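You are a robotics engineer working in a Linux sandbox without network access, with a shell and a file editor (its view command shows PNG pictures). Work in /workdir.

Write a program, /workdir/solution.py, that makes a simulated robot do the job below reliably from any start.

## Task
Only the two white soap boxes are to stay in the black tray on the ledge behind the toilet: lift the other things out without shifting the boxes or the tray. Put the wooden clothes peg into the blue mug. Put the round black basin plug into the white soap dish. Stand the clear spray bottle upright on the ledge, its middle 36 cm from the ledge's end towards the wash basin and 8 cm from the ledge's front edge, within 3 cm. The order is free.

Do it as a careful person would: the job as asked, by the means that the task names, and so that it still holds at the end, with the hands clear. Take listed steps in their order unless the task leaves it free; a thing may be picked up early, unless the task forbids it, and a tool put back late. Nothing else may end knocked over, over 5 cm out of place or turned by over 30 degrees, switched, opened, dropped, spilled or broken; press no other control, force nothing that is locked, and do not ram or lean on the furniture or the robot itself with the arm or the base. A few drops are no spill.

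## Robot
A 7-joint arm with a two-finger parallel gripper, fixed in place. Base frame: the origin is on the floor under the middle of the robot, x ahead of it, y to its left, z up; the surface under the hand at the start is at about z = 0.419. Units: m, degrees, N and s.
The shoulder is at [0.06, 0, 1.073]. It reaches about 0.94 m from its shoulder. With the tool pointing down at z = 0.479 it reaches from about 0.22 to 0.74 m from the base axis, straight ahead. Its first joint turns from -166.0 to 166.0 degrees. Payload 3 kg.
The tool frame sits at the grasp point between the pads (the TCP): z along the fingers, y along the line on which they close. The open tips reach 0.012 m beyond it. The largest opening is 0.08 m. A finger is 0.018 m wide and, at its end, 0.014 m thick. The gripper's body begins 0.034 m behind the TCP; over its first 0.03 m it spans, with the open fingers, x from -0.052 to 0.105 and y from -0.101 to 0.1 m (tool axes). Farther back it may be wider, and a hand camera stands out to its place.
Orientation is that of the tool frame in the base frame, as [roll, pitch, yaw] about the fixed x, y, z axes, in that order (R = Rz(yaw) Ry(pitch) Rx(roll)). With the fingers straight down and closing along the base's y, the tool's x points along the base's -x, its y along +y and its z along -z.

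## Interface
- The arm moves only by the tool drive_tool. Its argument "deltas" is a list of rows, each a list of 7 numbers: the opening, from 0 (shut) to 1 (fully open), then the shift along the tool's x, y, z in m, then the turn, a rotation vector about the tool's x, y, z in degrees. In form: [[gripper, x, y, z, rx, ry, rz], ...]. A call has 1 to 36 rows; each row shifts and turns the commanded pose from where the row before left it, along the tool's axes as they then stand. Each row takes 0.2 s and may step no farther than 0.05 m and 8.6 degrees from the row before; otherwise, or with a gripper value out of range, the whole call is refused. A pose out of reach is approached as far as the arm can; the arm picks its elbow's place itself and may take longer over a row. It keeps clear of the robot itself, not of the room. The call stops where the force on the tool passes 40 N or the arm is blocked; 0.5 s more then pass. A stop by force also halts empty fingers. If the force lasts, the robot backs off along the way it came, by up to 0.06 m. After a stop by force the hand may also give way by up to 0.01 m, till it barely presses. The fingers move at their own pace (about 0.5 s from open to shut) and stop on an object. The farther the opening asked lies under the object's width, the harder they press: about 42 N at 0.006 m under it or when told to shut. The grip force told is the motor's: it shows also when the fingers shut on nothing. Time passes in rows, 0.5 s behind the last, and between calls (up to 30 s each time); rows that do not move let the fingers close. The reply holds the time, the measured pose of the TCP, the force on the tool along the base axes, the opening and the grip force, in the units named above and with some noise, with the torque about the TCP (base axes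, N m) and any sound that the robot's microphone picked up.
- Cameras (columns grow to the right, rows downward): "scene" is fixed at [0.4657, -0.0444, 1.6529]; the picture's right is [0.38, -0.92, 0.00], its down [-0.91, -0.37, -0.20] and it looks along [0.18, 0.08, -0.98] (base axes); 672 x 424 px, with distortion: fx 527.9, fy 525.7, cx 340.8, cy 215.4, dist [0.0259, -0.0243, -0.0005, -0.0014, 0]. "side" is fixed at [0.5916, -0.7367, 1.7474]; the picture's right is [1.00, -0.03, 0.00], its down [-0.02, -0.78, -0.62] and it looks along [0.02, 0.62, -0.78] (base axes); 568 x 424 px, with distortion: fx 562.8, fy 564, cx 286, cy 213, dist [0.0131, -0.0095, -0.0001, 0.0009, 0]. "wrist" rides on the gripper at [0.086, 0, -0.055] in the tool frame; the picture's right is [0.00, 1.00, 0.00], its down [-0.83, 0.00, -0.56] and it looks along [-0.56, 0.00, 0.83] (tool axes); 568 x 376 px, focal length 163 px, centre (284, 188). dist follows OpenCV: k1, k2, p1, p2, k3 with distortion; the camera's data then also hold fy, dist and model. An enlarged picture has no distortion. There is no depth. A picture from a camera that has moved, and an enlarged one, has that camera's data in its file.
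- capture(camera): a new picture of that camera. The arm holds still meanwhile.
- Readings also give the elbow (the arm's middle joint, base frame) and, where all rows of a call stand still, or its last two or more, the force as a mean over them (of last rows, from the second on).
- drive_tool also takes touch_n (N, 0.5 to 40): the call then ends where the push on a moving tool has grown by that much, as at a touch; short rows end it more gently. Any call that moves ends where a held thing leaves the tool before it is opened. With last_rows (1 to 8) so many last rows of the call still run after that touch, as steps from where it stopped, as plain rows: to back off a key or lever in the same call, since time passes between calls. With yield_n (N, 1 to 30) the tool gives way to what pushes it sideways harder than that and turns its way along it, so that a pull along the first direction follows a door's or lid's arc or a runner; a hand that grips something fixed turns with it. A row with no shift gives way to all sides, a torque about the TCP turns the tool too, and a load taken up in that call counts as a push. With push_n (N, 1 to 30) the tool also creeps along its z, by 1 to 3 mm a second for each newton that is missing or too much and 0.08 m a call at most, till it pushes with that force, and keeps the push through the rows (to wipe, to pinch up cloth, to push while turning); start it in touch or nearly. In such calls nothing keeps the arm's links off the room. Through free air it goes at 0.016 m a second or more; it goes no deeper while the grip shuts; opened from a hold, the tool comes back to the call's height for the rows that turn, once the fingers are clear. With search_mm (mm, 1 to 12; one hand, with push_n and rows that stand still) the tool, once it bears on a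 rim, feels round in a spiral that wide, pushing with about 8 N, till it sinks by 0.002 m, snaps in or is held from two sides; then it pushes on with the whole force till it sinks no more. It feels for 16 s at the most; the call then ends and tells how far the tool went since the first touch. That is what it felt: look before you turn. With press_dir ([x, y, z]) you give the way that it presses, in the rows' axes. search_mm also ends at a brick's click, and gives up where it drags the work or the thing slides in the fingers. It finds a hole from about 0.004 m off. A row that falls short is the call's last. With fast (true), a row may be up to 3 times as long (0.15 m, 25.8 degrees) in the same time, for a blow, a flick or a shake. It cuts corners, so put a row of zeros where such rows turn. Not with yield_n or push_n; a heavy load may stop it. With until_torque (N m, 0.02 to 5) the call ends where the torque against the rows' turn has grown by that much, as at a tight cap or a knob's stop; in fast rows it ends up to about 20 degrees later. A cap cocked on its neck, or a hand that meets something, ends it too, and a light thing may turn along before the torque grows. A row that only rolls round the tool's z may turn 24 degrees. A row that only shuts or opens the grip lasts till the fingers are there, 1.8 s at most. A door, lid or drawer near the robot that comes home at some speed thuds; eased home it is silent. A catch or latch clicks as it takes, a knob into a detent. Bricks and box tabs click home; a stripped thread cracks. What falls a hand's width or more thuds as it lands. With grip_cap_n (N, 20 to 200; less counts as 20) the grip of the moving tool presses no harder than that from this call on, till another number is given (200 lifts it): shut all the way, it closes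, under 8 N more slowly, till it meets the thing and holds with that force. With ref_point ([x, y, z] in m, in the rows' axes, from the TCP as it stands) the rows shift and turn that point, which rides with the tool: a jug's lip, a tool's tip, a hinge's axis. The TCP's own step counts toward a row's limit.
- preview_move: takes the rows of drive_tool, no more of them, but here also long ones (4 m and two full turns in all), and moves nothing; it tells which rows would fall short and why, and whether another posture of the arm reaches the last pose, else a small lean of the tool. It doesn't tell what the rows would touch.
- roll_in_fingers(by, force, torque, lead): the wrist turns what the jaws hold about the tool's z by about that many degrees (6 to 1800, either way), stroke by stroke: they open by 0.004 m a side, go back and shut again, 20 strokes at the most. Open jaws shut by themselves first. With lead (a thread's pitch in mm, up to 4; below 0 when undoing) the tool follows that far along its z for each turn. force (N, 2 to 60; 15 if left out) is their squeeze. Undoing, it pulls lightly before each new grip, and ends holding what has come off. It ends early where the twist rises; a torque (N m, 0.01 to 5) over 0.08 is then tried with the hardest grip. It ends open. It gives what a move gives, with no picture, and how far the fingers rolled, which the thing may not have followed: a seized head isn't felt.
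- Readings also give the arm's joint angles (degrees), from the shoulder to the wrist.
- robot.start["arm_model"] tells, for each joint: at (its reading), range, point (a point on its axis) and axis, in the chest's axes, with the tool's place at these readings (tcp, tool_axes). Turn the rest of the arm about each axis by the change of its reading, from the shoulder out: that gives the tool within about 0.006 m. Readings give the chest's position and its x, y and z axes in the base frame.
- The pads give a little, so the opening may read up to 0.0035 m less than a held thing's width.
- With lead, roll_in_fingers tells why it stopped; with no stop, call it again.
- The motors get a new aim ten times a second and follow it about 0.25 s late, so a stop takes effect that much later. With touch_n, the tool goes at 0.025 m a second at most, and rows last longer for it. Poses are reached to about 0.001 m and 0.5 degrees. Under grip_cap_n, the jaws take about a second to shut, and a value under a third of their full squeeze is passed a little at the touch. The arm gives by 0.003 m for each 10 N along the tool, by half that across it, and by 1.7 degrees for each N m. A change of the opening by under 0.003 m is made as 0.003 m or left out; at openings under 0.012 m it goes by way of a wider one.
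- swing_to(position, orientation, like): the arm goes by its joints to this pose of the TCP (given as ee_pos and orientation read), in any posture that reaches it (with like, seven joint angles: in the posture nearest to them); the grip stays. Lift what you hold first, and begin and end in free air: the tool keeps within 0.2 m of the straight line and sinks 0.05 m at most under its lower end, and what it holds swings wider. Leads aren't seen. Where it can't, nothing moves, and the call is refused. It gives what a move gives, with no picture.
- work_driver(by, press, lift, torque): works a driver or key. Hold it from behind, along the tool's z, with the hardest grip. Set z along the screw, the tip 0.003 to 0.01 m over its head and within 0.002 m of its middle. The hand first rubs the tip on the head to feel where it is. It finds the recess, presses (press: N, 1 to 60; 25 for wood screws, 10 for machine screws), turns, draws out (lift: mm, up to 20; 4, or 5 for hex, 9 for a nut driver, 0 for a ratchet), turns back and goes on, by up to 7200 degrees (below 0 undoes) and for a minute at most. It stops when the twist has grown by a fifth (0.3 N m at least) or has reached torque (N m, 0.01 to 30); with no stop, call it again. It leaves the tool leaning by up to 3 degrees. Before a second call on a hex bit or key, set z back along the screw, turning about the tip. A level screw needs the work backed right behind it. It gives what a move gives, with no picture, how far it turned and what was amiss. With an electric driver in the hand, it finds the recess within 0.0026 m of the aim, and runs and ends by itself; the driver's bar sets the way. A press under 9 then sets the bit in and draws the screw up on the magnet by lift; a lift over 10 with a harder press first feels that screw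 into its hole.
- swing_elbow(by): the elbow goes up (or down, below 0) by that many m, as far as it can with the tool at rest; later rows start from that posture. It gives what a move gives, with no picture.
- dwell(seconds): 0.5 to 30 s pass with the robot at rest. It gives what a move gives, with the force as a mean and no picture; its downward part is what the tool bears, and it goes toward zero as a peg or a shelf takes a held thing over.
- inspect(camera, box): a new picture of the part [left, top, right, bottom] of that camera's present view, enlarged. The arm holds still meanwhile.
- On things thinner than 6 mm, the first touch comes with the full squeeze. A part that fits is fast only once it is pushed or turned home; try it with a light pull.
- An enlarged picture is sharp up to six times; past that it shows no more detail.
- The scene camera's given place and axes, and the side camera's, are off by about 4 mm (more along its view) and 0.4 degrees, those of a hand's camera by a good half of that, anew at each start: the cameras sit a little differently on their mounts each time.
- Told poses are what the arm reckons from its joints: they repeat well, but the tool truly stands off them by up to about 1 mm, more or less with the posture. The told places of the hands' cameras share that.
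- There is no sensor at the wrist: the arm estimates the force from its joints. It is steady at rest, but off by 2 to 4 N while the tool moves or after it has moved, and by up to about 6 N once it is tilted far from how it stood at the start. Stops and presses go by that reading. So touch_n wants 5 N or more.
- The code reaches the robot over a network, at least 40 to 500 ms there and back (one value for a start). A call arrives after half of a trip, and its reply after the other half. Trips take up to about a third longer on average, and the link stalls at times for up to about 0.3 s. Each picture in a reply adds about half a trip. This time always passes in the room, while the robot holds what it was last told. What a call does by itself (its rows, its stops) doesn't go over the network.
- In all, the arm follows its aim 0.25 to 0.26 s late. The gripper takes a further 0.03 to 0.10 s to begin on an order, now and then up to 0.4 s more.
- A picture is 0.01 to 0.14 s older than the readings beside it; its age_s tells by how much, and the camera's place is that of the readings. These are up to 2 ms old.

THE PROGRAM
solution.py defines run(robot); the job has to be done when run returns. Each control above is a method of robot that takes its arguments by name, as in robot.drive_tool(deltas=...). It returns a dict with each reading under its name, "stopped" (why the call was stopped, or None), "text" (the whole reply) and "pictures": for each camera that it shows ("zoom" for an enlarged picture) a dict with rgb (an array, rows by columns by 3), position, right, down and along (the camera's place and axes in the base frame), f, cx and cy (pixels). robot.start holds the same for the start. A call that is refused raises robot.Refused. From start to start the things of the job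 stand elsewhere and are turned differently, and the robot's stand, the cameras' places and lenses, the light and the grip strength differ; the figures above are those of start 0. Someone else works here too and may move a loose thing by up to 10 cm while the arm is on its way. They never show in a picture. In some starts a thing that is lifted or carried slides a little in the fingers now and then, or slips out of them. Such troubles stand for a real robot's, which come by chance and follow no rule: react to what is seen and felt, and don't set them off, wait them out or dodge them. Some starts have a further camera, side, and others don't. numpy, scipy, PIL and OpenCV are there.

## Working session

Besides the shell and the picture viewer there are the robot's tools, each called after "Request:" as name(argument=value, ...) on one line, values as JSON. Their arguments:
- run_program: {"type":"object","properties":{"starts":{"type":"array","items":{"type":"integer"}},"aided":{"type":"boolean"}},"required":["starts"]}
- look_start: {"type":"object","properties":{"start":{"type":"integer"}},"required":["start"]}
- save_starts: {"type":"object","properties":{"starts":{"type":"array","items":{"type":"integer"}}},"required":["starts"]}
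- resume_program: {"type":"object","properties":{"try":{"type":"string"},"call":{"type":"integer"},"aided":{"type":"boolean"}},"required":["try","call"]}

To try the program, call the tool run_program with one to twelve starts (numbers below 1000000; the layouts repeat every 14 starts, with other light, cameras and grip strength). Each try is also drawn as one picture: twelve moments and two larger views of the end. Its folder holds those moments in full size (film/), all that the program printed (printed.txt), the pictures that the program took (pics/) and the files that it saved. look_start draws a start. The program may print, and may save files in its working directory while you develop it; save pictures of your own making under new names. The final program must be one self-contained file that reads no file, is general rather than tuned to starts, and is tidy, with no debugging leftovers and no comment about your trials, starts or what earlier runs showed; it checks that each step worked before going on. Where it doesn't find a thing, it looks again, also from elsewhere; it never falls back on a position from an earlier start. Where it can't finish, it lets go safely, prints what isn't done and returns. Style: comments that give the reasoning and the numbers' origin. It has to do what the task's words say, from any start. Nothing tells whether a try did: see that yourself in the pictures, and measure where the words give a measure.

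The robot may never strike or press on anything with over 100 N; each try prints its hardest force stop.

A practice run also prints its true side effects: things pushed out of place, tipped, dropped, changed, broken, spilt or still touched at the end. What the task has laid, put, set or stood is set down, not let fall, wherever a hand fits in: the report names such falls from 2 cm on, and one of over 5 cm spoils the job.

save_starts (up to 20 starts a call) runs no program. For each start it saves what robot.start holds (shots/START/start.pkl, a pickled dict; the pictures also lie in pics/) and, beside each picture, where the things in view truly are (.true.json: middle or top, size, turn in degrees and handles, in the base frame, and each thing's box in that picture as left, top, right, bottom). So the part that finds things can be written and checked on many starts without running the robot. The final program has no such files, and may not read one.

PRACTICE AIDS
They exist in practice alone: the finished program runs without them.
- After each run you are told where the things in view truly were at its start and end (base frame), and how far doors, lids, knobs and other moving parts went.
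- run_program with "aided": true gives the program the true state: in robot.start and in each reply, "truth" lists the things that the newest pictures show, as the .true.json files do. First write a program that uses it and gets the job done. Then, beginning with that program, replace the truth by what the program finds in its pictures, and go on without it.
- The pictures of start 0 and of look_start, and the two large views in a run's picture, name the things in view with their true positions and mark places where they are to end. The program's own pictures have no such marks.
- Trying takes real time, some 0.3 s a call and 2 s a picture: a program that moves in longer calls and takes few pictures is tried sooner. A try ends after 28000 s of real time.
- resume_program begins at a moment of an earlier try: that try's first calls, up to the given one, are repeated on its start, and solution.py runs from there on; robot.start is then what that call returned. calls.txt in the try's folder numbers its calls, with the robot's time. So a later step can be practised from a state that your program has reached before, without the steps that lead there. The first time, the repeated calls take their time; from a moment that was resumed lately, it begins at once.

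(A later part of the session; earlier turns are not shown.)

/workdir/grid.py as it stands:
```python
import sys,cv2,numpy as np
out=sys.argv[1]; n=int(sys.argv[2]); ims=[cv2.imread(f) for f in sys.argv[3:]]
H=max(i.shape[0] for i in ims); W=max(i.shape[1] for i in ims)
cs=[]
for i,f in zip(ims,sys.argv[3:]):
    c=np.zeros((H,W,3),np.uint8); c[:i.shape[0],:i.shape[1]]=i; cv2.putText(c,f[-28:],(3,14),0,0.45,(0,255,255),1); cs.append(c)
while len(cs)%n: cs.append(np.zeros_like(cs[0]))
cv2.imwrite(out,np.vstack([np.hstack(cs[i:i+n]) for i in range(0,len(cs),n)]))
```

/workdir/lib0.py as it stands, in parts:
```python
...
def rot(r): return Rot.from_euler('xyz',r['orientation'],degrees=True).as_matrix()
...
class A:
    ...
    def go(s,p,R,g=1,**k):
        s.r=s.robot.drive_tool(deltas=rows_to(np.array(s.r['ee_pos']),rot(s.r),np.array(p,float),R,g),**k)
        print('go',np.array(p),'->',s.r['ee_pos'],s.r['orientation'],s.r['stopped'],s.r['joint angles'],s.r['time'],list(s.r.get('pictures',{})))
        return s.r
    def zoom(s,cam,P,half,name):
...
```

View /workdir/v/a.png

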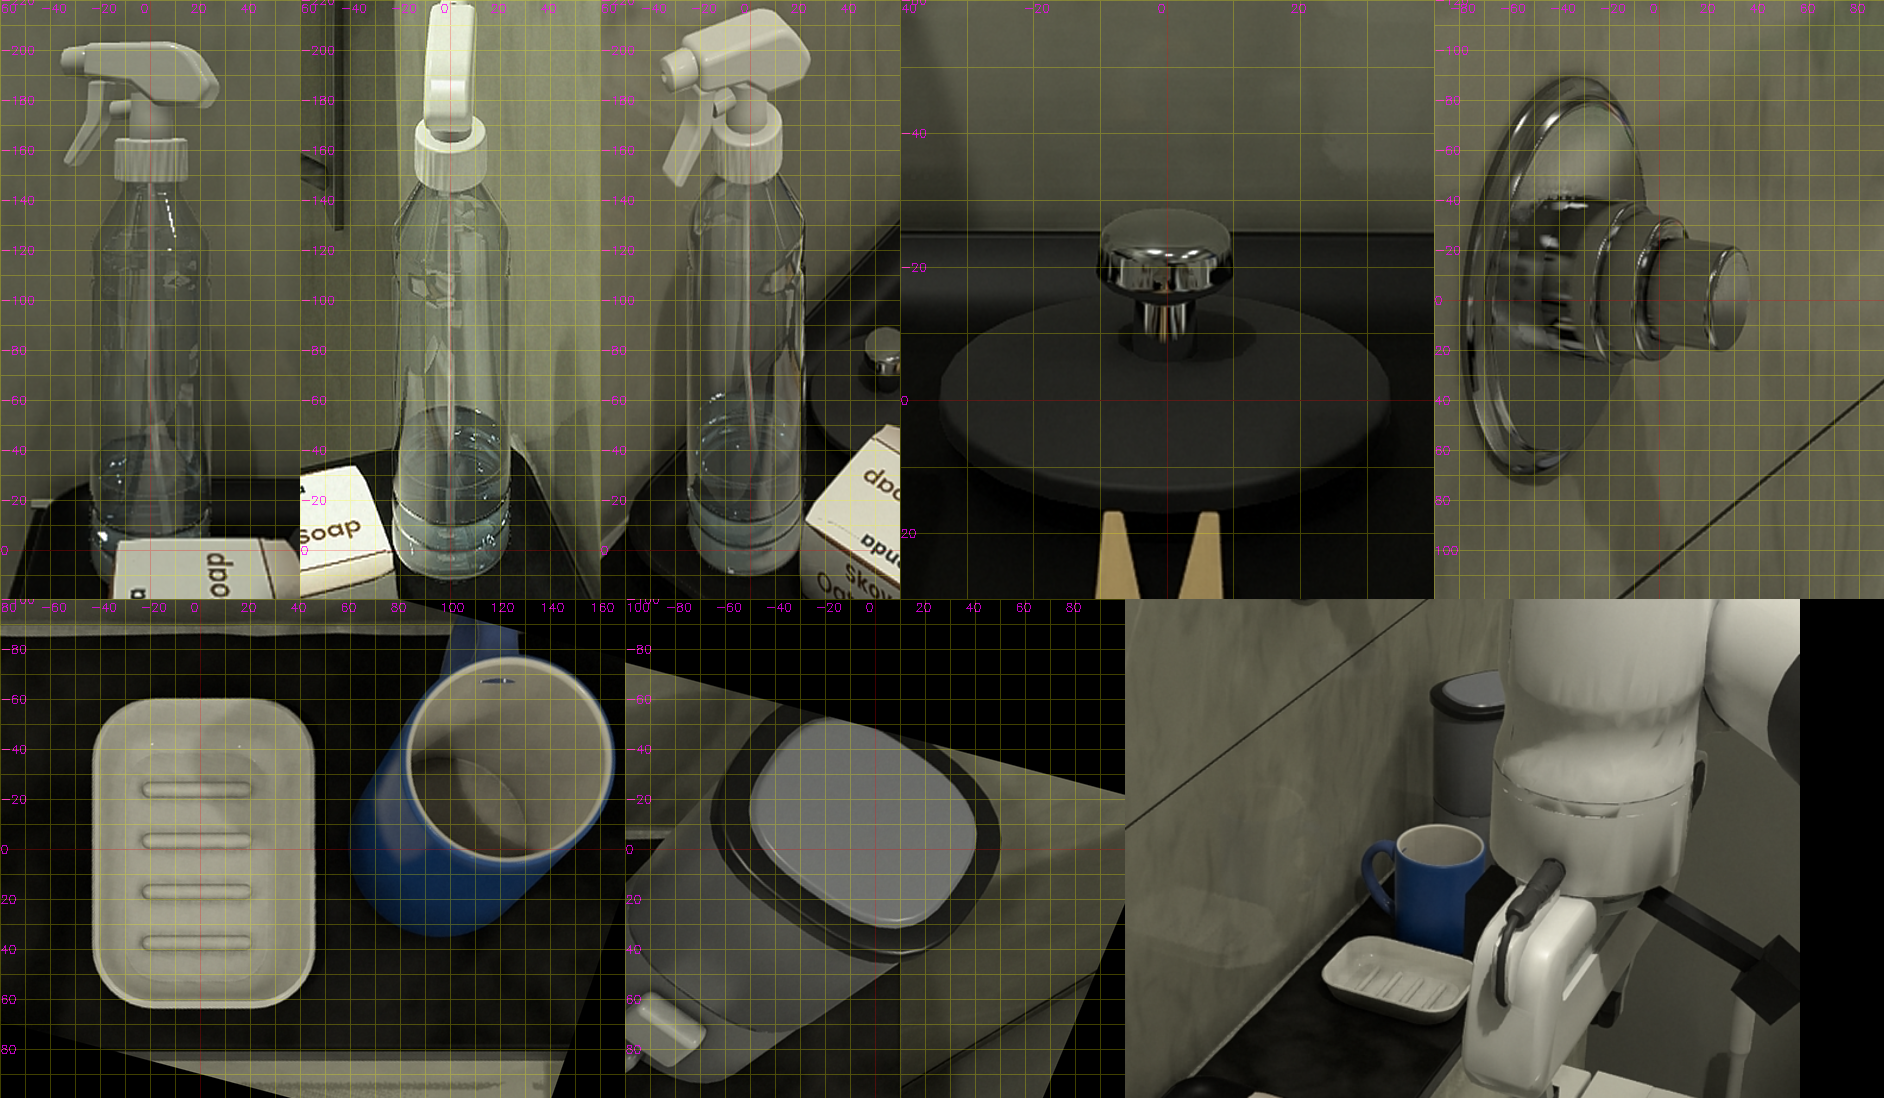

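```bash
cd /workdir
cat > geo0.py <<'E'
import numpy as np
from scipy.spatial.transform import Rotation as Rot
def box_pts(lo,hi,step):
    ax=[np.linspace(a,b,max(2,int(np.ceil((b-a)/step))+1)) for a,b in zip(lo,hi)]
    G=np.stack(np.meshgrid(*ax,indexing='ij'),-1).reshape(-1,3)
    return G[((G==lo)|(G==hi)).any(1)]
def cyl_pts(r,z0,z1,step):
    a=np.linspace(0,2*np.pi,int(2*np.pi*r/step)+1,endpoint=False); z=np.linspace(z0,z1,int((z1-z0)/step)+2)
    return np.array([[r*np.cos(t),r*np.sin(t),h] for t in a for h in z])
body=box_pts((-1,-.102,-.108),(1,.102,-.034),1)
b=box_pts((-.02,-.102,-.108),(.02,.102,-.034),.009)
b[:,0]*=1+np.clip(1-np.abs(b[:,1])/.1,0,1)*np.interp(b[:,2],[-.09,-.04,-.034],[.55,.2,0])
cam=box_pts((-.012,-.012,-.012),(.012,.012,.012),.008)@Rot.from_euler('y',-34.2,degrees=True).as_matrix().T+[.0935,0,-.066]
stalk=np.vstack([np.linspace([.03,y,-.089],[.083,y,-.068],7) for y in(-.005,.005)])
BODY=np.vstack([b,box_pts((-.052,-.016,-.081),(-.03,.016,-.045),.008),cam,stalk,cyl_pts(.045,-.29,-.109,.025),box_pts((-.04,-.088,-.148),(.04,-.03,-.11),.02),box_pts((-.008,.05,-.13),(.008,.105,-.11),.02)])
def fingers(w):
    prof=[(0,.012),(.015,.012),(0,.002),(.015,.002),(0,-.007),(.015,-.007),(.021,-.014),(.026,-.021),(.026,-.028),(.026,-.034)]
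    return np.array([[x,s*(w/2+y),z] for y,z in prof for x in(-.009,0,.009) for s in(-1,1)])
def sd_box(P,c,half,yaw,z0,z1,r=0):
    d=P[...,:2]-c; cs,sn=np.cos(np.radians(yaw)),np.sin(np.radians(yaw))
    a=np.abs(d[...,0]*cs+d[...,1]*sn)-half[0]+r; b=np.abs(-d[...,0]*sn+d[...,1]*cs)-half[1]+r
    flat=np.hypot(np.maximum(a,0),np.maximum(b,0))+np.minimum(np.maximum(a,b),0)-r
    h=np.maximum(z0-P[...,2],P[...,2]-z1)
    return np.hypot(np.maximum(flat,0),np.maximum(h,0))+np.minimum(np.maximum(flat,h),0)
def cyl(c,r,z0,z1): return (np.array(c),(r,r),0,z0,z1,r)
def bottle(c,yaw,z):
    c=np.array(c); d=np.array([np.cos(np.radians(yaw)),np.sin(np.radians(yaw))])
    return [cyl(c,.024,z,z+.127),cyl(c,.02,z,z+.138),cyl(c,.015,z,z+.165),(c+.005*d,(.033,.01),yaw,z+.165,z+.205,0),(c+.027*d,(.01,.006),yaw,z+.153,z+.18,0)]
def tool(yaw,tilt,flip=0):
    return Rot.from_euler('ZYZ',[yaw,-tilt,180*flip],degrees=True).as_matrix()@np.diag([-1.,1,-1])
def clear(P,obs): 
    d=np.min([sd_box(P,*o).min(-1) for o in obs],0); return d
WALL=[(np.array([.66,-.4]),(.5,2),0,-1,2,0),(np.array([.08,-.4]),(.08,.4),0,-1,0,0),(np.array([.13,-.49]),(.045,.035),0,.375,.445,0),(np.array([-.05,-.098]),(.04,.02),0,-.3,-.052,0)]
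BOXES=[(np.array([.042,-.068]),(.046,.031),0,0,.038,0),(np.array([.042,-.202]),(.046,.031),0,0,.038,0)]
TRAY=[(np.array([.059,-.133]),(.1025,.1275),0,0,.016,.02)]
if __name__=='__main__':
    def best(name,p,obs,w,yaws,tilts,flips=(0,),own=[],short=0,top=4):
        res=[]
        for f in flips:
          for t in tilts:
            for y in yaws:
                R=tool(y,t,f); q=np.array(p)-short*R[:,2]
                c=min(clear(q+BODY@R.T,obs+own),clear(q+fingers(w)@R.T,obs))
                res.append((round(c*1000,1),y,t,f))
        res.sort(reverse=True); print(name,res[:top])
    B=bottle((.122,-.05),70,.004)
    for h in(.09,.10,.11,.115):
      for f in(0,1):
        best(f'bottle h{h}',(.122,-.05,.004+h),WALL+BOXES+TRAY,.07,range(-45,46,5),range(45,101,5),(f,),B,.003)
    best('plug w bottle',(.112,-.135,.03),WALL+BOXES+B,.036,range(-45,46,3),range(0,61,5),(0,1))
    best('plug no bottle',(.112,-.135,.03),WALL+BOXES,.036,range(-45,46,3),range(0,61,5),(0,1))
    lay={0:((.067,-.449),(.077,-.549)),2:((.067,-.459),(.077,-.559)),3:((.056,-.494),(.077,-.593)),4:((.042,-.48),(.052,-.58)),6:((.097,-.469),(.05,-.58)),8:((.067,-.478),(.077,-.615)),11:((.033,-.472),(.076,-.607))}
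    for k,(d,m) in lay.items():
        M=[cyl(m,.04,0,.095),cyl((.08,-.70),.06,0,.19)]
        best(f'dish {k} no bottle',(*d,.035),WALL+M,.03,range(-90,91,5),range(0,71,5),(0,1),top=3)
        best(f'dish {k} bottle',(*d,.035),WALL+M+bottle((.08,-.36),70,0),.03,range(-90,91,5),range(0,71,5),(0,1),top=3)
        best(f'dish {k} bottle parked',(*d,.035),WALL+M+bottle((.11,-.30),70,0),.03,range(-90,91,5),range(0,71,5),(0,1),top=3)
E
python3 geo0.py
```

```text
bottle h0.09 [(np.float64(1.5), -20, 65, 0), (np.float64(1.5), -25, 65, 0), (np.float64(1.5), -30, 65, 0), (np.float64(-0.1), -35, 70, 0)]
bottle h0.09 [(np.float64(9.3), 20, 80, 1), (np.float64(9.3), 15, 80, 1), (np.float64(9.3), 10, 80, 1), (np.float64(9.3), 5, 80, 1)]
bottle h0.1 [(np.float64(6.2), -25, 70, 0), (np.float64(4.8), -20, 65, 0), (np.float64(4.8), -25, 65, 0), (np.float64(3.9), -20, 70, 0)]
bottle h0.1 [(np.float64(13.3), 15, 90, 1), (np.float64(13.3), 10, 90, 1), (np.float64(13.3), 5, 90, 1), (np.float64(13.3), 0, 90, 1)]
bottle h0.11 [(np.float64(7.9), -15, 65, 0), (np.float64(7.9), -20, 65, 0), (np.float64(6.9), -25, 75, 0), (np.float64(6.7), -5, 65, 0)]
bottle h0.11 [(np.float64(13.3), 15, 90, 1), (np.float64(13.3), 10, 90, 1), (np.float64(13.3), 5, 90, 1), (np.float64(13.3), 0, 90, 1)]
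bottle h0.115 [(np.float64(9.5), -15, 65, 0), (np.float64(9.5), -20, 65, 0), (np.float64(8.9), -20, 70, 0), (np.float64(8.4), -10, 65, 0)]
bottle h0.115 [(np.float64(13.3), 15, 90, 1), (np.float64(13.3), 10, 90, 1), (np.float64(13.3), 5, 90, 1), (np.float64(13.3), 0, 90, 1)]
plug w bottle [(np.float64(4.8), 21, 20, 0), (np.float64(3.7), 18, 20, 0), (np.float64(2.4), 9, 35, 0), (np.float64(2.2), 9, 40, 1)]
plug no bottle [(np.float64(11.0), 0, 20, 0), (np.float64(10.0), 0, 25, 0), (np.float64(9.4), 0, 15, 0), (np.float64(9.0), 3, 20, 0)]
dish 0 no bottle [(np.float64(20.6), -40, 20, 1), (np.float64(20.6), -40, 20, 0), (np.float64(20.4), -25, 50, 1)]
dish 0 bottle [(np.float64(6.6), -45, 0, 0), (np.float64(4.0), -50, 5, 0), (np.float64(3.9), -5, 70, 0)]
dish 0 bottle parked [(np.float64(20.4), -25, 50, 1), (np.float64(20.4), -30, 50, 1), (np.float64(20.4), -35, 50, 1)]
dish 2 no bottle [(np.float64(20.6), -40, 20, 1), (np.float64(20.6), -40, 20, 0), (np.float64(20.4), -25, 50, 1)]
dish 2 bottle [(np.float64(7.9), -40, 0, 0), (np.float64(6.7), -45, 0, 0), (np.float64(6.4), -45, 5, 0)]
dish 2 bottle parked [(np.float64(20.6), -40, 20, 1), (np.float64(20.6), -40, 20, 0), (np.float64(20.4), -25, 50, 1)]
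dish 3 no bottle [(np.float64(21.8), -15, 65, 0), (np.float64(21.2), -15, 60, 0), (np.float64(21.2), -20, 60, 0)]
dish 3 bottle [(np.float64(18.6), -10, 70, 0), (np.float64(17.6), -50, 15, 0), (np.float64(17.0), -10, 65, 0)]
dish 3 bottle parked [(np.float64(21.8), -15, 65, 0), (np.float64(21.2), -15, 60, 0), (np.float64(21.2), -20, 60, 0)]
dish 4 no bottle [(np.float64(22.4), -20, 70, 0), (np.float64(22.4), -25, 70, 0), (np.float64(21.8), -20, 65, 0)]
dish 4 bottle [(np.float64(18.8), -65, 15, 0), (np.float64(18.6), -70, 15, 0), (np.float64(16.8), -75, 15, 0)]
dish 4 bottle parked [(np.float64(22.4), -20, 70, 0), (np.float64(22.4), -25, 70, 0), (np.float64(21.8), -20, 65, 0)]
dish 6 no bottle [(np.float64(12.3), -40, 60, 1), (np.float64(10.4), 25, 15, 0), (np.float64(10.0), 20, 10, 0)]
dish 6 bottle [(np.float64(5.8), 30, 20, 0), (np.float64(4.1), 30, 25, 0), (np.float64(2.9), 30, 15, 0)]
dish 6 bottle parked [(np.float64(11.8), -40, 60, 1), (np.float64(10.4), 25, 15, 0), (np.float64(10.0), 20, 10, 0)]
dish 8 no bottle [(np.float64(21.6), -30, 10, 0), (np.float64(21.6), -35, 10, 0), (np.float64(21.3), -30, 5, 0)]
dish 8 bottle [(np.float64(13.7), -40, 5, 0), (np.float64(13.3), 40, 5, 0), (np.float64(13.2), 45, 15, 1)]
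dish 8 bottle parked [(np.float64(21.6), -30, 10, 0), (np.float64(21.6), -35, 10, 0), (np.float64(21.3), -30, 5, 0)]
dish 11 no bottle [(np.float64(23.0), 75, 0, 1), (np.float64(23.0), 75, 0, 0), (np.float64(23.0), 70, 0, 1)]
dish 11 bottle [(np.float64(23.0), 75, 0, 0), (np.float64(23.0), 70, 0, 0), (np.float64(23.0), 65, 0, 0)]
dish 11 bottle parked [(np.float64(23.0), 75, 0, 1), (np.float64(23.0), 75, 0, 0), (np.float64(23.0), 70, 0, 1)]
```

```bash
cd /workdir
cat lib0.py > solution.py; cat >> solution.py <<'E'
def run(robot):
    a=A(robot); log=[]
    def rec(tag): log.append((tag,a.r['ee_pos'],rot(a.r),a.r['joint angles'],a.r['time']))
    def path(p,R,n):
        p0,R0=np.array(a.r['ee_pos']),rot(a.r); rv=Rot.from_matrix(R0.T@R).as_rotvec()
        for i in range(1,n+1):
            a.go(p0+(np.array(p)-p0)*i/n,R0@Rot.from_rotvec(rv*i/n).as_matrix()); rec('p')
    rec('s')
    path([0.6,0.2,0.85],tool(0,20),4)
    a.r=robot.drive_tool(deltas=[[1,0,0,0,0,0,0]]*10); print('still',a.r['joint angles']); rec('z')
    for by in (-0.05,-0.05,0.05):
        a.r=robot.swing_elbow(by=by); print(a.r['text'].replace('\n',' | ')); rec('e')
    a.r=robot.drive_tool(deltas=[[1,0,0,0,0,0,0]]*10); print('still',a.r['joint angles']); rec('z')
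    path([0.6,-0.15,0.85],tool(0,20),7)
    a.r=robot.swing_to(position=[0.6,0.2,0.82],orientation=[180,60,180],like=[80,60,-55,120,130,40,-100]); print(a.r['text'].replace('\n',' | ')); rec('w')
    a.zoom('side',[0.45,0.2,0.95],200,'left'); pickle.dump(a.r['joint angles'],open('leftq.pkl','wb'))
    a.zoom('scene',[0.45,0.2,0.95],300,'left2')
    path([0.6,-0.1,0.8],tool(0,65),6)
    path([0.62,-0.1,0.8],tool(0,15),7)
    path([0.62,0.2,0.8],tool(0,15),5)
    a.r=robot.swing_to(position=[0.6,0.2,0.82],orientation=[180,45,180],like=[-30,60,55,120,-110,40,100]); print(a.r['text'].replace('\n',' | ')); rec('w')
    a.zoom('side',[0.45,0.2,0.95],200,'right'); pickle.dump(a.r['joint angles'],open('rightq.pkl','wb'))
    a.zoom('scene',[0.45,0.2,0.95],300,'right2')
    path([0.6,-0.1,0.8],tool(0,50),6)
    pickle.dump(log,open('log.pkl','wb'))
E
```

```text
(no output)
```

Request:
run_program(starts=[0], aided=true)

```text
start 0: the program ran to its end; ended at 67 s after 46 calls; force stops 0; side effects: none; picture: runs/006_start0/film.png
truly, at the start (base frame, m): clothes peg middle [0.665, 0.211, 0.598], turned 0.0 degrees; mug middle [0.728, -0.199, 0.636], turned 0.0 degrees; plain spray bottle middle [0.755, 0.3, 0.675], turned -110.0 degrees; toilet ledge top [0.713, -0.11, 0.589], turned -90.0 degrees; basin plug middle [0.745, 0.215, 0.608], turned -90.0 degrees; soap dish middle [0.7, -0.099, 0.601], turned 0.0 degrees; flush button middle [0.735, -0.14, 0.998], slid to -0.0 (shut 0.0, open 0.012)
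truly, at the end (base frame, m): clothes peg middle [0.665, 0.211, 0.598], turned 0.0 degrees; mug middle [0.728, -0.199, 0.636], turned 0.0 degrees; plain spray bottle middle [0.755, 0.3, 0.675], turned -110.0 degrees; toilet ledge top [0.713, -0.11, 0.589], turned -90.0 degrees; basin plug middle [0.745, 0.215, 0.608], turned -90.0 degrees; soap dish middle [0.7, -0.099, 0.601], turned 0.0 degrees; flush button middle [0.735, -0.14, 0.998], slid to -0.0 (shut 0.0, open 0.012); dispenser lid middle [0.725, -0.344, 0.771], turned -125.0 degrees; dispenser key middle [0.687, -0.318, 0.639], slid to -0.0 (shut 0.0, open 0.008); wall soap dispenser middle [0.719, -0.34, 0.677], turned -125.0 degrees; soap box middle [0.675, 0.148, 0.61], turned 0.0 degrees; beige jaw middle [0.661, 0.219, 0.598], turned to -0.0 degrees (shut 0.0, open 16.0); tray middle [0.692, 0.217, 0.597], turned -90.0 degrees; plain spray head middle [0.757, 0.305, 0.699], turned -110.0 degrees; soap box middle [0.675, 0.282, 0.61], turned 0.0 degrees
truly, parts that move: flush button slides from 0 (shut) to 12 (open) mm: -0 at the start, -0 to -0 on the way, -0 at the end; beige jaw turns from 0 (shut) to 16 (open) degrees: -0 at the start, -0 to -0 on the way, -0 at the end; dispenser key slides from 0 (shut) to 8 (open) mm: -0 at the start, -0 to -0 on the way, -0 at the end
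9.9, 15.1, -179.7] None [64.5, 80.9, -75.6, 124.4, 104.7, 65.9, -64.3] 44.8 []
go [ 0.6197 -0.0403  0.7998] -> [0.6201, -0.0413, 0.8001] [180.0, 15.1, -179.7] None [71.7, 80.1, -75.0, 125.7, 104.0, 63.6, -58.3] 46.8 []
go [0.6198 0.0198 0.7999] -> [0.6196, 0.0199, 0.7999] [-179.9, 15.1, -179.7] None [78.6, 79.7, -74.5, 125.9, 102.9, 61.4, -51.3] 48.0 []
go [0.6198 0.0798 0.7999] -> [0.6209, 0.08, 0.8] [-179.8, 15.1, 179.8] None [84.1, 79.4, -74.0, 124.5, 100.9, 59.4, -43.3] 49.1 []
go [0.6199 0.1399 0.8   ] -> [0.6193, 0.1398, 0.8009] [179.7, 14.9, -179.8] None [88.7, 79.4, -73.9, 122.4, 99.0, 58.7, -36.4] 50.2 []
go [0.62 0.2  0.8 ] -> [0.6207, 0.1998, 0.7994] [-180.0, 15.1, -179.9] None [92.1, 80.2, -73.4, 118.4, 96.4, 57.3, -28.1] 51.4 []
time: 58.8 | ee_pos: [0.5999, 0.1994, 0.82] | orientation: [-179.9, 45.0, -179.9] | force: [0.9, 2.4, -0.6] | torque: [0.1, -0.09, -0.25] | width: 0.0799 | grip_force: 0.0 | joint angles: [-57.2, 80.8, 73.1, 134.8, -143.3, 68.1, 94.4] | elbow: [0.297, -0.2228, 1.1001] | chest position: [0.0, 0.0002, 1.073] | chest axes: [[1.0, 0.0, 0.0], [0.0, 1.0, 0.0], [0.0, 0.0, 1.0]]
right [7, 0, 407, 245] (421, 568, 3) {'position': array([ 0.5916, -0.7367,  1.7474]), 'right': array([ 0.9996, -0.0294,  0.    ]), 'down': array([-0.023 , -0.7805, -0.6247]), 'along': array([ 0.0184,  0.6244, -0.7809]), 'f': 800.1, 'cx': 396.1, 'cy': 302.8, 'age_s': 0.131} None
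right2 [0, 52, 466, 424] (422, 672, 3) {'position': array([ 0.4657, -0.0444,  1.6529]), 'right': array([ 0.3825, -0.9239,  0.    ]), 'down': array([-0.9053, -0.3748, -0.1997]), 'along': array([ 0.1845,  0.0764, -0.9799]), 'f': 598.9, 'cx': 389.3, 'cy': 185.4, 'age_s': 0.108} None
go [0.5999 0.1495 0.8167] -> [0.6001, 0.1496, 0.8165] [179.7, 45.8, 179.8] None [-64.9, 79.5, 71.5, 137.1, -146.2, 63.0, 92.8] 60.7 []
go [0.5999 0.0996 0.8133] -> [0.5997, 0.0997, 0.8141] [-179.9, 46.5, -179.9] None [-71.7, 77.2, 70.0, 138.4, -148.2, 57.2, 91.3] 61.8 []
go [0.5999 0.0497 0.81  ] -> [0.6001, 0.0496, 0.8097] [-179.8, 47.8, -179.9] None [-78.2, 76.4, 68.2, 138.4, -151.7, 51.4, 89.5] 63.1 []
go [ 0.6    -0.0002  0.8067] -> [0.6001, 0.0, 0.8069] [179.9, 48.2, 179.8] None [-83.7, 75.0, 66.7, 137.1, -153.2, 44.7, 87.5] 65.0 []
go [ 0.6    -0.0501  0.8033] -> [0.5999, -0.0498, 0.8032] [-180.0, 49.2, -179.9] None [-88.4, 74.3, 65.0, 134.7, -155.5, 37.9, 85.6] 66.2 []
go [ 0.6 -0.1  0.8] -> [0.6001, -0.1, 0.7998] [-179.6, 49.8, -179.5] None [-91.9, 73.7, 63.5, 131.0, -156.3, 31.1, 83.1] 67.3 []
```

```bash
cd /workdir; grep -v '^left\|^right' runs/006_start0/printed.txt | sed 's/go \[[^]]*\] -> //; s/| force.*grip_force: 0.0//; s/| chest.*//' | cut -c1-260 | head -34; cat runs/006_start0/calls.txt | tr '\n' ';' | sed 's/drive_tool/d/g'; P=runs/006_start0/pics; python3 grid.py v/a.png 2 $P/*_zoom.png
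```

```text
[0.4893, 0.0648, 0.957] [180.0, 4.7, 179.9] None [4.8, -10.9, 4.0, 151.2, 0.0, 35.1, 8.8] 1.1 []
[0.5268, 0.1097, 0.9211] [-179.9, 10.2, -179.7] None [5.7, -0.2, 7.5, 147.6, -6.1, 22.8, 18.3] 2.4 []
[0.5638, 0.1552, 0.8855] [179.8, 15.1, 179.6] None [10.1, 11.1, 5.4, 141.0, -20.4, 14.2, 34.8] 3.7 []
[0.5996, 0.2, 0.8506] [-179.8, 19.8, 180.0] None [21.5, 22.0, -4.0, 132.0, -33.2, 8.6, 50.2] 4.8 []
still [21.4, 22.0, -4.0, 132.1, -33.3, 8.4, 50.2]
time: 9.9 | ee_pos: [0.6001, 0.1987, 0.8502] | orientation: [-179.9, 19.9, 180.0]  | joint angles: [-37.8, 39.3, 56.3, 126.2, -81.2, 34.1, 78.0] | elbow: [0.2881, -0.09, 1.2889] 
time: 11.2 | ee_pos: [0.5999, 0.199, 0.8501] | orientation: [-179.9, 19.8, 180.0] | force: [1.0, 1.1, 0.6] | torque: [-0.05, 0.09, -0.06] | width: 0.0799 | grip_force: 0.1 | joint angles: [-47.2, 52.0, 68.0, 125.9, -90.6, 46.6, 79.0] | elbow: [0.298, -0.1449, 
time: 12.6 | ee_pos: [0.6001, 0.1992, 0.8502] | orientation: [180.0, 19.8, -180.0]  | joint angles: [-38.2, 39.7, 56.8, 126.2, -81.5, 34.5, 78.1] | elbow: [0.288, -0.0921, 1.287] 
still [-38.3, 39.7, 56.8, 126.2, -81.6, 34.5, 78.1]
[0.5996, 0.1495, 0.8503] [180.0, 19.8, -179.9] None [-44.3, 37.0, 56.0, 129.3, -81.5, 30.2, 74.1] 16.4 []
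[0.6003, 0.0996, 0.85] [180.0, 19.8, -179.9] None [-49.8, 35.0, 54.9, 131.4, -80.9, 26.4, 69.2] 17.5 []
[0.6, 0.0489, 0.8503] [180.0, 19.8, -180.0] None [-56.4, 34.5, 55.0, 132.8, -80.6, 23.9, 63.5] 18.6 []
[0.6003, 0.0006, 0.8506] [179.9, 20.3, -179.9] None [-61.2, 33.8, 53.5, 133.3, -79.6, 20.6, 57.4] 19.8 []
[0.5993, -0.0507, 0.8501] [-179.9, 19.8, -179.7] None [-67.4, 34.8, 53.8, 133.2, -77.2, 20.1, 49.1] 20.9 []
[0.6004, -0.0997, 0.8498] [-179.9, 19.8, 179.8] None [-71.7, 35.6, 53.0, 132.1, -73.8, 19.2, 41.0] 22.1 []
[0.6, -0.151, 0.8498] [180.0, 20.3, 179.9] None [-77.4, 38.3, 53.7, 130.2, -71.9, 19.5, 32.8] 23.2 []
time: 30.6 | ee_pos: [0.5996, 0.1997, 0.8194] | orientation: [179.9, 59.9, 180.0]  | joint angles: [105.4, 87.2, -65.6, 123.8, 162.5, 19.9, -69.6] | elbow: [0.0479, 0.326, 1.0539] 
[0.6002, 0.1501, 0.8167] [-179.9, 60.8, -179.8] None [108.2, 97.5, -65.9, 129.8, 163.8, 28.8, -61.7] 32.4 []
[0.5996, 0.1346, 0.8175] [-179.4, 60.3, -179.9] None [108.1, 98.7, -65.8, 131.3, 163.2, 30.7, -60.4] 33.3 []
[0.6006, 0.1254, 0.8172] [-179.4, 60.3, -179.9] None [107.7, 99.3, -65.8, 132.0, 163.9, 32.0, -60.8] 34.2 []
[0.6006, 0.1158, 0.818] [-179.0, 59.9, 180.0] None [107.1, 99.2, -65.8, 132.6, 163.4, 32.8, -60.8] 35.2 []
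[0.6018, 0.1057, 0.8191] [-178.7, 59.5, -179.8] None [105.8, 98.3, -66.0, 133.3, 163.6, 34.0, -62.6] 36.1 []
[0.6015, 0.0949, 0.8195] [-178.6, 59.5, -179.7] None [105.4, 98.9, -66.0, 134.3, 164.3, 35.6, -63.1] 37.0 []
[0.6038, 0.0672, 0.8161] [-178.9, 52.8, 179.8] None [98.5, 90.7, -67.4, 135.5, 156.5, 40.0, -67.8] 38.2 []
[0.6066, 0.0392, 0.8136] [-179.3, 46.9, -179.7] None [91.4, 83.0, -68.4, 135.8, 148.6, 43.5, -72.9] 39.1 []
[0.6092, 0.0115, 0.8114] [-179.4, 40.2, 179.6] None [86.2, 80.8, -69.9, 135.1, 138.1, 47.2, -70.3] 40.0 []
[0.6122, -0.0165, 0.8083] [-179.7, 34.3, 179.8] None [80.9, 79.6, -71.3, 133.9, 129.6, 51.8, -69.3] 41.0 []
[0.6148, -0.044, 0.8059] [-179.5, 27.8, -180.0] None [75.8, 79.9, -73.0, 131.6, 120.5, 56.5, -67.0] 41.9 []
[0.6179, -0.0716, 0.8026] [-179.8, 21.0, 179.9] None [70.0, 79.7, -74.3, 128.1, 111.4, 60.9, -65.0] 43.7 []
[0.6196, -0.1004, 0.7998] [179.9, 15.1, -179.7] None [64.5, 80.9, -75.6, 124.4, 104.7, 65.9, -64.3] 44.8 []
[0.6201, -0.0413, 0.8001] [180.0, 15.1, -179.7] None [71.7, 80.1, -75.0, 125.7, 104.0, 63.6, -58.3] 46.8 []
[0.6196, 0.0199, 0.7999] [-179.9, 15.1, -179.7] None [78.6, 79.7, -74.5, 125.9, 102.9, 61.4, -51.3] 48.0 []
[0.6209, 0.08, 0.8] [-179.8, 15.1, 179.8] None [84.1, 79.4, -74.0, 124.5, 100.9, 59.4, -43.3] 49.1 []
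[0.6193, 0.1398, 0.8009] [179.7, 14.9, -179.8] None [88.7, 79.4, -73.9, 122.4, 99.0, 58.7, -36.4] 50.2 []
1 1.1 s d;2 2.4 s d;3 3.7 s d;4 4.8 s d;5 7.6 s d;6 9.9 s swing_elbow;7 11.2 s swing_elbow;8 12.6 s swing_elbow;9 15.3 s d;10 16.4 s d;11 17.5 s d;12 18.6 s d;13 19.8 s d;14 20.9 s d;15 22.1 s d;16 23.2 s d;17 30.6 s swing_to;18 30.8 s inspect;19 31.1 s inspect;20 32.4 s d;21 33.3 s d;22 34.2 s d;23 35.2 s d;24 36.1 s d;25 37.0 s d;26 38.2 s d;27 39.1 s d;28 40.0 s d;29 41.0 s d;30 41.9 s d;31 43.7 s d;32 44.8 s d;33 46.8 s d;34 48.0 s d;35 49.1 s d;36 50.2 s d;37 51.4 s d;38 58.8 s swing_to;39 59.1 s inspect;40 59.4 s inspect;41 60.7 s d;42 61.8 s d;43 63.1 s d;44 65.0 s d;45 66.2 s d;46 67.3 s d;
```

View /workdir/v/a.png

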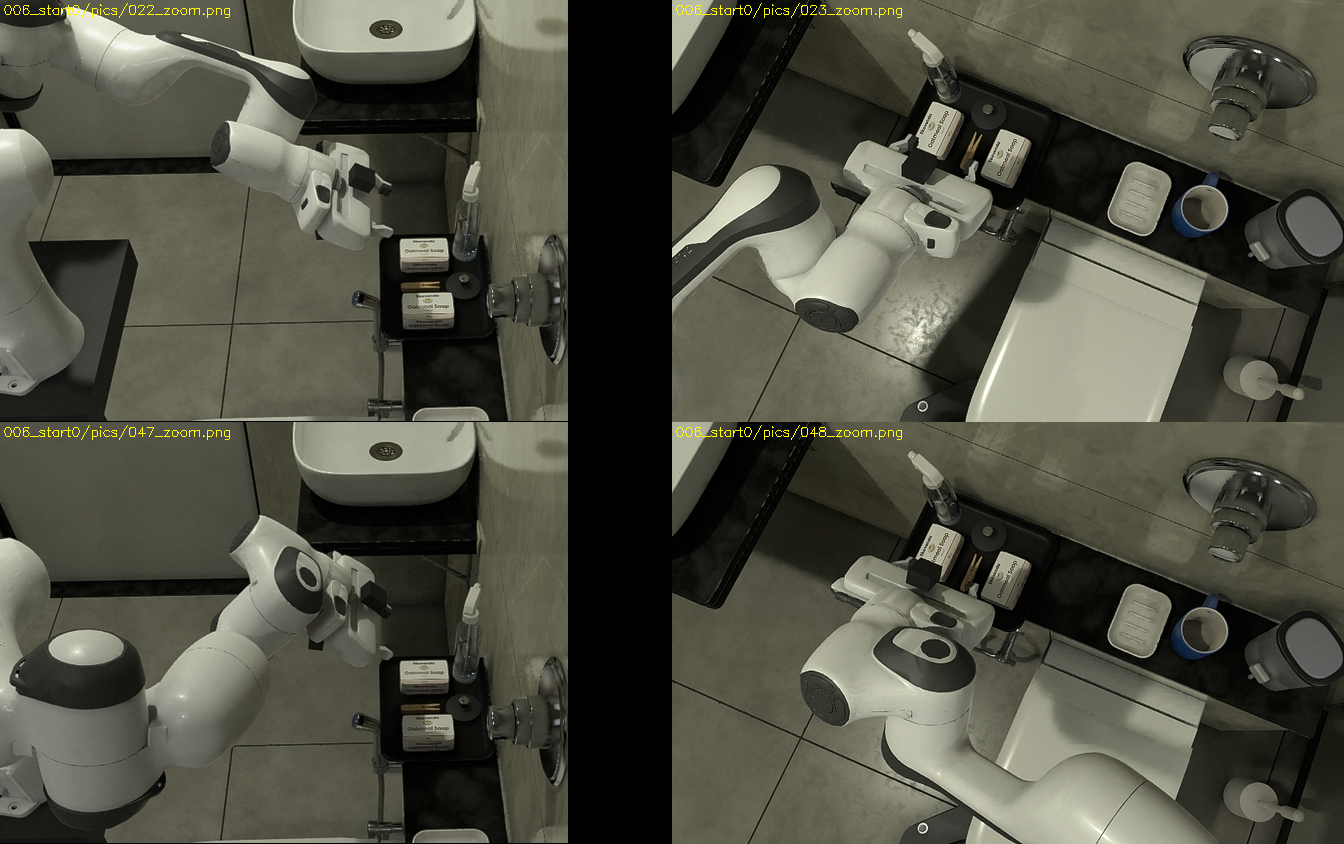

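```bash
cd /workdir; cat > kin0.py <<'E'
import numpy as np,pickle
from scipy.spatial.transform import Rotation as Rot
np.set_printoptions(precision=1,suppress=True,linewidth=200)
S=np.array([.06,0,1.073]); LO=np.array([-164,-99,-164,6,-164,-33,-209.]); HI=np.array([164,99,164,174,164,179,119.])
def Rz(a):
    c,s=np.cos(a),np.sin(a);o=np.zeros_like(c); return np.stack([c,-s,o,s,c,o,o,o,o+1],-1).reshape(*np.shape(a),3,3)
def Ry(a):
    c,s=np.cos(a),np.sin(a);o=np.zeros_like(c); return np.stack([c,o,s,o,o+1,o,-s,o,c],-1).reshape(*np.shape(a),3,3)
OFF=np.array([[0,0,0],[0,0,0],[.0825,0,.316],[-.0825,0,.384],[0,0,0],[-.088,0,0],[0,0,.207]])
def fk(q):
    q=np.radians(q); R=np.eye(3); p=S; ps=[];ax=[]
    for i in range(7):
        ps.append(p); ax.append(R[:,1] if i%2 else R[:,2])
        R=R@(Ry if i%2 else Rz)(q[i]); p=p+R@OFF[i]
    ax=np.array(ax); J=np.vstack([np.cross(ax,p-np.array(ps)).T,ax.T])
    return p,R,J
def ik(p,R,step=2):
    q7=np.radians(np.arange(-208,119,step)); R6=R@Rz(-q7)
    W=p-.207*R[:,2]+.088*R6[:,:,0]; s6=np.einsum('nji,nj->ni',R6,S-W); d2=(s6**2).sum(1)
    a,b=np.hypot(.0825,.316),np.hypot(.0825,.384)
    with np.errstate(invalid='ignore'):
        q4=np.arccos((d2-a*a-b*b)/(2*a*b))+np.arctan2(.0825,.316)+np.arctan2(.0825,.384)
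        s4=-Ry(-q4)@OFF[2]-OFF[3]; out=[]
        for q5 in (np.arcsin(-s6[:,1]/s4[:,0]),np.pi-np.arcsin(-s6[:,1]/s4[:,0])):
            q6=np.arctan2(s4[:,0]*np.cos(q5),s4[:,2])-np.arctan2(s6[:,0],s6[:,2])
            R3=R6@Ry(-q6)@Rz(-q5)@Ry(-q4)
            for sg in(1,-1):
                q=np.degrees(np.stack([np.arctan2(sg*R3[:,1,2],sg*R3[:,0,2]),sg*np.arccos(R3[:,2,2]),np.arctan2(sg*R3[:,2,1],-sg*R3[:,2,0]),q4,q5,q6,q7],1))
                q[:,:6]=(q[:,:6]+180)%360-180; out.append(q)
    q=np.vstack(out); q=q[np.isfinite(q).all(1)]
    return q
def track(q,p1,R1,W=np.ones(7),lam=0.01,n=20):
    q=np.array(q,float); p0,R0,_=fk(q); rv=Rot.from_matrix(R1@R0.T).as_rotvec()
    for i in list(range(1,n+1))+[n]*5:
        p,R,J=fk(q); e=np.r_[p0+(p1-p0)*i/n-p,Rot.from_matrix(Rot.from_rotvec(rv*i/n).as_matrix()@R0@R.T).as_rotvec()]
        Jw=J*W; q+=np.degrees(W*(Jw.T@np.linalg.solve(Jw@Jw.T+lam**2*np.eye(6),e)))
    return q
if __name__=='__main__':
    log=pickle.load(open('runs/006_start0/log.pkl','rb'))
    for a,b in zip(log,log[1:]):
        if b[0]!='p': continue
        p,R,J=fk(b[3]); qp=track(a[3],p,R); n=np.linalg.svd(J)[2][-1]; n*=np.sign(n[2])
        print((p-b[1])*1000,np.array(b[3]),'resid',np.array(b[3])-qp,'null',round(n@(np.array(b[3])-qp),1))
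    p,R,_=fk(log[10][3]); q=ik(p,R); print(q[np.argmin(np.abs(q-log[10][3]).sum(1))],log[10][3])
E
python3 kin0.py
```

```text
[ 0.2 -0.4 -0.3] [  4.8 -10.9   4.  151.2   0.   35.1   8.8] resid [-0.1 -0.   0.1  0.   0.  -0.  -0. ] null 0.1
[ 0.2 -0.1  0.1] [  5.7  -0.2   7.5 147.6  -6.1  22.8  18.3] resid [-0.2 -0.   0.2  0.   0.  -0.  -0. ] null 0.2
[ 0.3 -0.3  0.4] [ 10.1  11.1   5.4 141.  -20.4  14.2  34.8] resid [-0.3  0.   0.3 -0.  -0.2  0.   0.1] null 0.5
[ 0.5 -0.6  0.1] [ 21.5  22.   -4.  132.  -33.2   8.6  50.2] resid [-0.  0.  0. -0. -0.  0.  0.] null 0.1
[ 0.3 -0.7 -0.1] [-44.3  37.   56.  129.3 -81.5  30.2  74.1] resid [ 0.6 -0.5 -0.7  0.   0.5 -0.6 -0.1] null -1.3
[ 0.  -0.   0.2] [-49.8  35.   54.9 131.4 -80.9  26.4  69.2] resid [ 0.6 -0.5 -0.7  0.   0.5 -0.5 -0.1] null -1.2
[-0.   0.7  0.1] [-56.4  34.5  55.  132.8 -80.6  23.9  63.5] resid [-0.6  0.5  0.6 -0.  -0.5  0.5  0.1] null 1.2
[0.6 0.4 0.2] [-61.2  33.8  53.5 133.3 -79.6  20.6  57.4] resid [ 0.6 -0.5 -0.7  0.   0.5 -0.5 -0.2] null -1.3
[-0.2  0.  -0.6] [-67.4  34.8  53.8 133.2 -77.2  20.1  49.1] resid [-0.5  0.4  0.6 -0.  -0.5  0.4  0.2] null 1.1
[-0.2 -0.   0.1] [-71.7  35.6  53.  132.1 -73.8  19.2  41. ] resid [ 0.6 -0.5 -0.7  0.1  0.6 -0.5 -0.3] null -1.4
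[ 0.  -0.3  0.2] [-77.4  38.3  53.7 130.2 -71.9  19.5  32.8] resid [-0.6  0.5  0.6 -0.1 -0.7  0.5  0.3] null 1.3
[-0.  -0.5  0.2] [108.2  97.5 -65.9 129.8 163.8  28.8 -61.7] resid [ 3.1  6.5 -0.1  0.7 -3.3  1.7  9.8] null 12.7
[-0.  -0.5 -0.1] [108.1  98.7 -65.8 131.3 163.2  30.7 -60.4] resid [ 0.5  1.1  0.   0.1 -0.5  0.3  1.6] null 2.1
[ 0.  -0.2  0.5] [107.7  99.3 -65.8 132.  163.9  32.  -60.8] resid [ 0.  0.  0.  0. -0.  0.  0.] null 0.0
[ 0.   0.6 -0.2] [107.1  99.2 -65.8 132.6 163.4  32.8 -60.8] resid [ 0.  0.  0.  0. -0.  0.  0.] null 0.0
[-0.1 -0.3 -0.2] [105.8  98.3 -66.  133.3 163.6  34.  -62.6] resid [-0.5 -1.1 -0.  -0.1  0.3 -0.3 -1.5] null -2.0
[ 0.1 -0.2  0.4] [105.4  98.9 -66.  134.3 164.3  35.6 -63.1] resid [ 0.   0.   0.   0.  -0.   0.   0.1] null 0.1
[ 0.1 -0.5  0.7] [ 98.5  90.7 -67.4 135.5 156.5  40.  -67.8] resid [-2.4 -5.3  0.1 -0.6  0.5 -2.2 -5.7] null 8.5
[-0.5 -0.1  0. ] [ 91.4  83.  -68.4 135.8 148.6  43.5 -72.9] resid [-2.5 -5.8  0.7 -0.7 -0.2 -3.  -5.5] null 8.9
[ 0.1 -0.2  0.1] [ 86.2  80.8 -69.9 135.1 138.1  47.2 -70.3] resid [-0.1 -0.2  0.  -0.  -0.  -0.1 -0.1] null 0.3
[-0.3  0.2 -0.2] [ 80.9  79.6 -71.3 133.9 129.6  51.8 -69.3] resid [-0.1 -0.4  0.1 -0.  -0.1 -0.3 -0.2] null 0.5
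[ 0.2  0.1 -0.2] [ 75.8  79.9 -73.  131.6 120.5  56.5 -67. ] resid [ 0.1  0.4 -0.1  0.   0.1  0.3  0.2] null -0.6
[0.5 0.7 0.4] [ 70.   79.7 -74.3 128.1 111.4  60.9 -65. ] resid [-0.2 -0.6  0.2 -0.  -0.3 -0.5 -0.2] null 0.8
[0.2 0.8 0.1] [ 64.5  80.9 -75.6 124.4 104.7  65.9 -64.3] resid [ 0.1  0.4 -0.2  0.   0.2  0.4  0.1] null -0.6
[ 0.   0.4 -0.5] [ 71.7  80.1 -75.  125.7 104.   63.6 -58.3] resid [-0.  -0.1  0.  -0.  -0.  -0.1 -0. ] null 0.1
[ 0.2  0.3 -0.3] [ 78.6  79.7 -74.5 125.9 102.9  61.4 -51.3] resid [ 0.   0.1 -0.   0.   0.   0.1  0. ] null -0.1
[-0.2  0.1 -0.2] [ 84.1  79.4 -74.  124.5 100.9  59.4 -43.3] resid [-0.1 -0.2  0.1 -0.  -0.1 -0.2 -0. ] null 0.3
[ 0.1 -0.5  0.1] [ 88.7  79.4 -73.9 122.4  99.   58.7 -36.4] resid [ 0.1  0.2 -0.1  0.   0.1  0.2  0. ] null -0.4
[-0.1  0.1 -0.4] [ 92.1  80.2 -73.4 118.4  96.4  57.3 -28.1] resid [-0.1 -0.2  0.1 -0.  -0.1 -0.2 -0. ] null 0.3
[ 0.5 -0.9 -0.2] [ -64.9   79.5   71.5  137.1 -146.2   63.    92.8] resid [-0.1  0.3  0.1  0.  -0.1  0.2 -0.2] null 0.4
[ 0.2 -0.   0.3] [ -71.7   77.2   70.   138.4 -148.2   57.2   91.3] resid [ 0.2 -0.6 -0.1 -0.1  0.1 -0.3  0.4] null -0.8
[0.2 0.3 0.2] [ -78.2   76.4   68.2  138.4 -151.7   51.4   89.5] resid [-0.2  0.4  0.1  0.  -0.   0.2 -0.4] null 0.6
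[0.2 0.3 0.2] [ -83.7   75.    66.7  137.1 -153.2   44.7   87.5] resid [ 0.1 -0.2 -0.  -0.  -0.  -0.1  0.2] null -0.3
[-0.2  0.4 -0.2] [ -88.4   74.3   65.   134.7 -155.5   37.9   85.6] resid [ 0.  -0.1 -0.  -0.  -0.  -0.   0.1] null -0.1
[0.2 0.  0.1] [ -91.9   73.7   63.5  131.  -156.3   31.1   83.1] resid [-0.1  0.1  0.   0.   0.   0.1 -0.2] null 0.3
[-43.8  36.6  55.4 129.3 -81.1  29.7  74. ] [-44.3, 37.0, 56.0, 129.3, -81.5, 30.2, 74.1]
```

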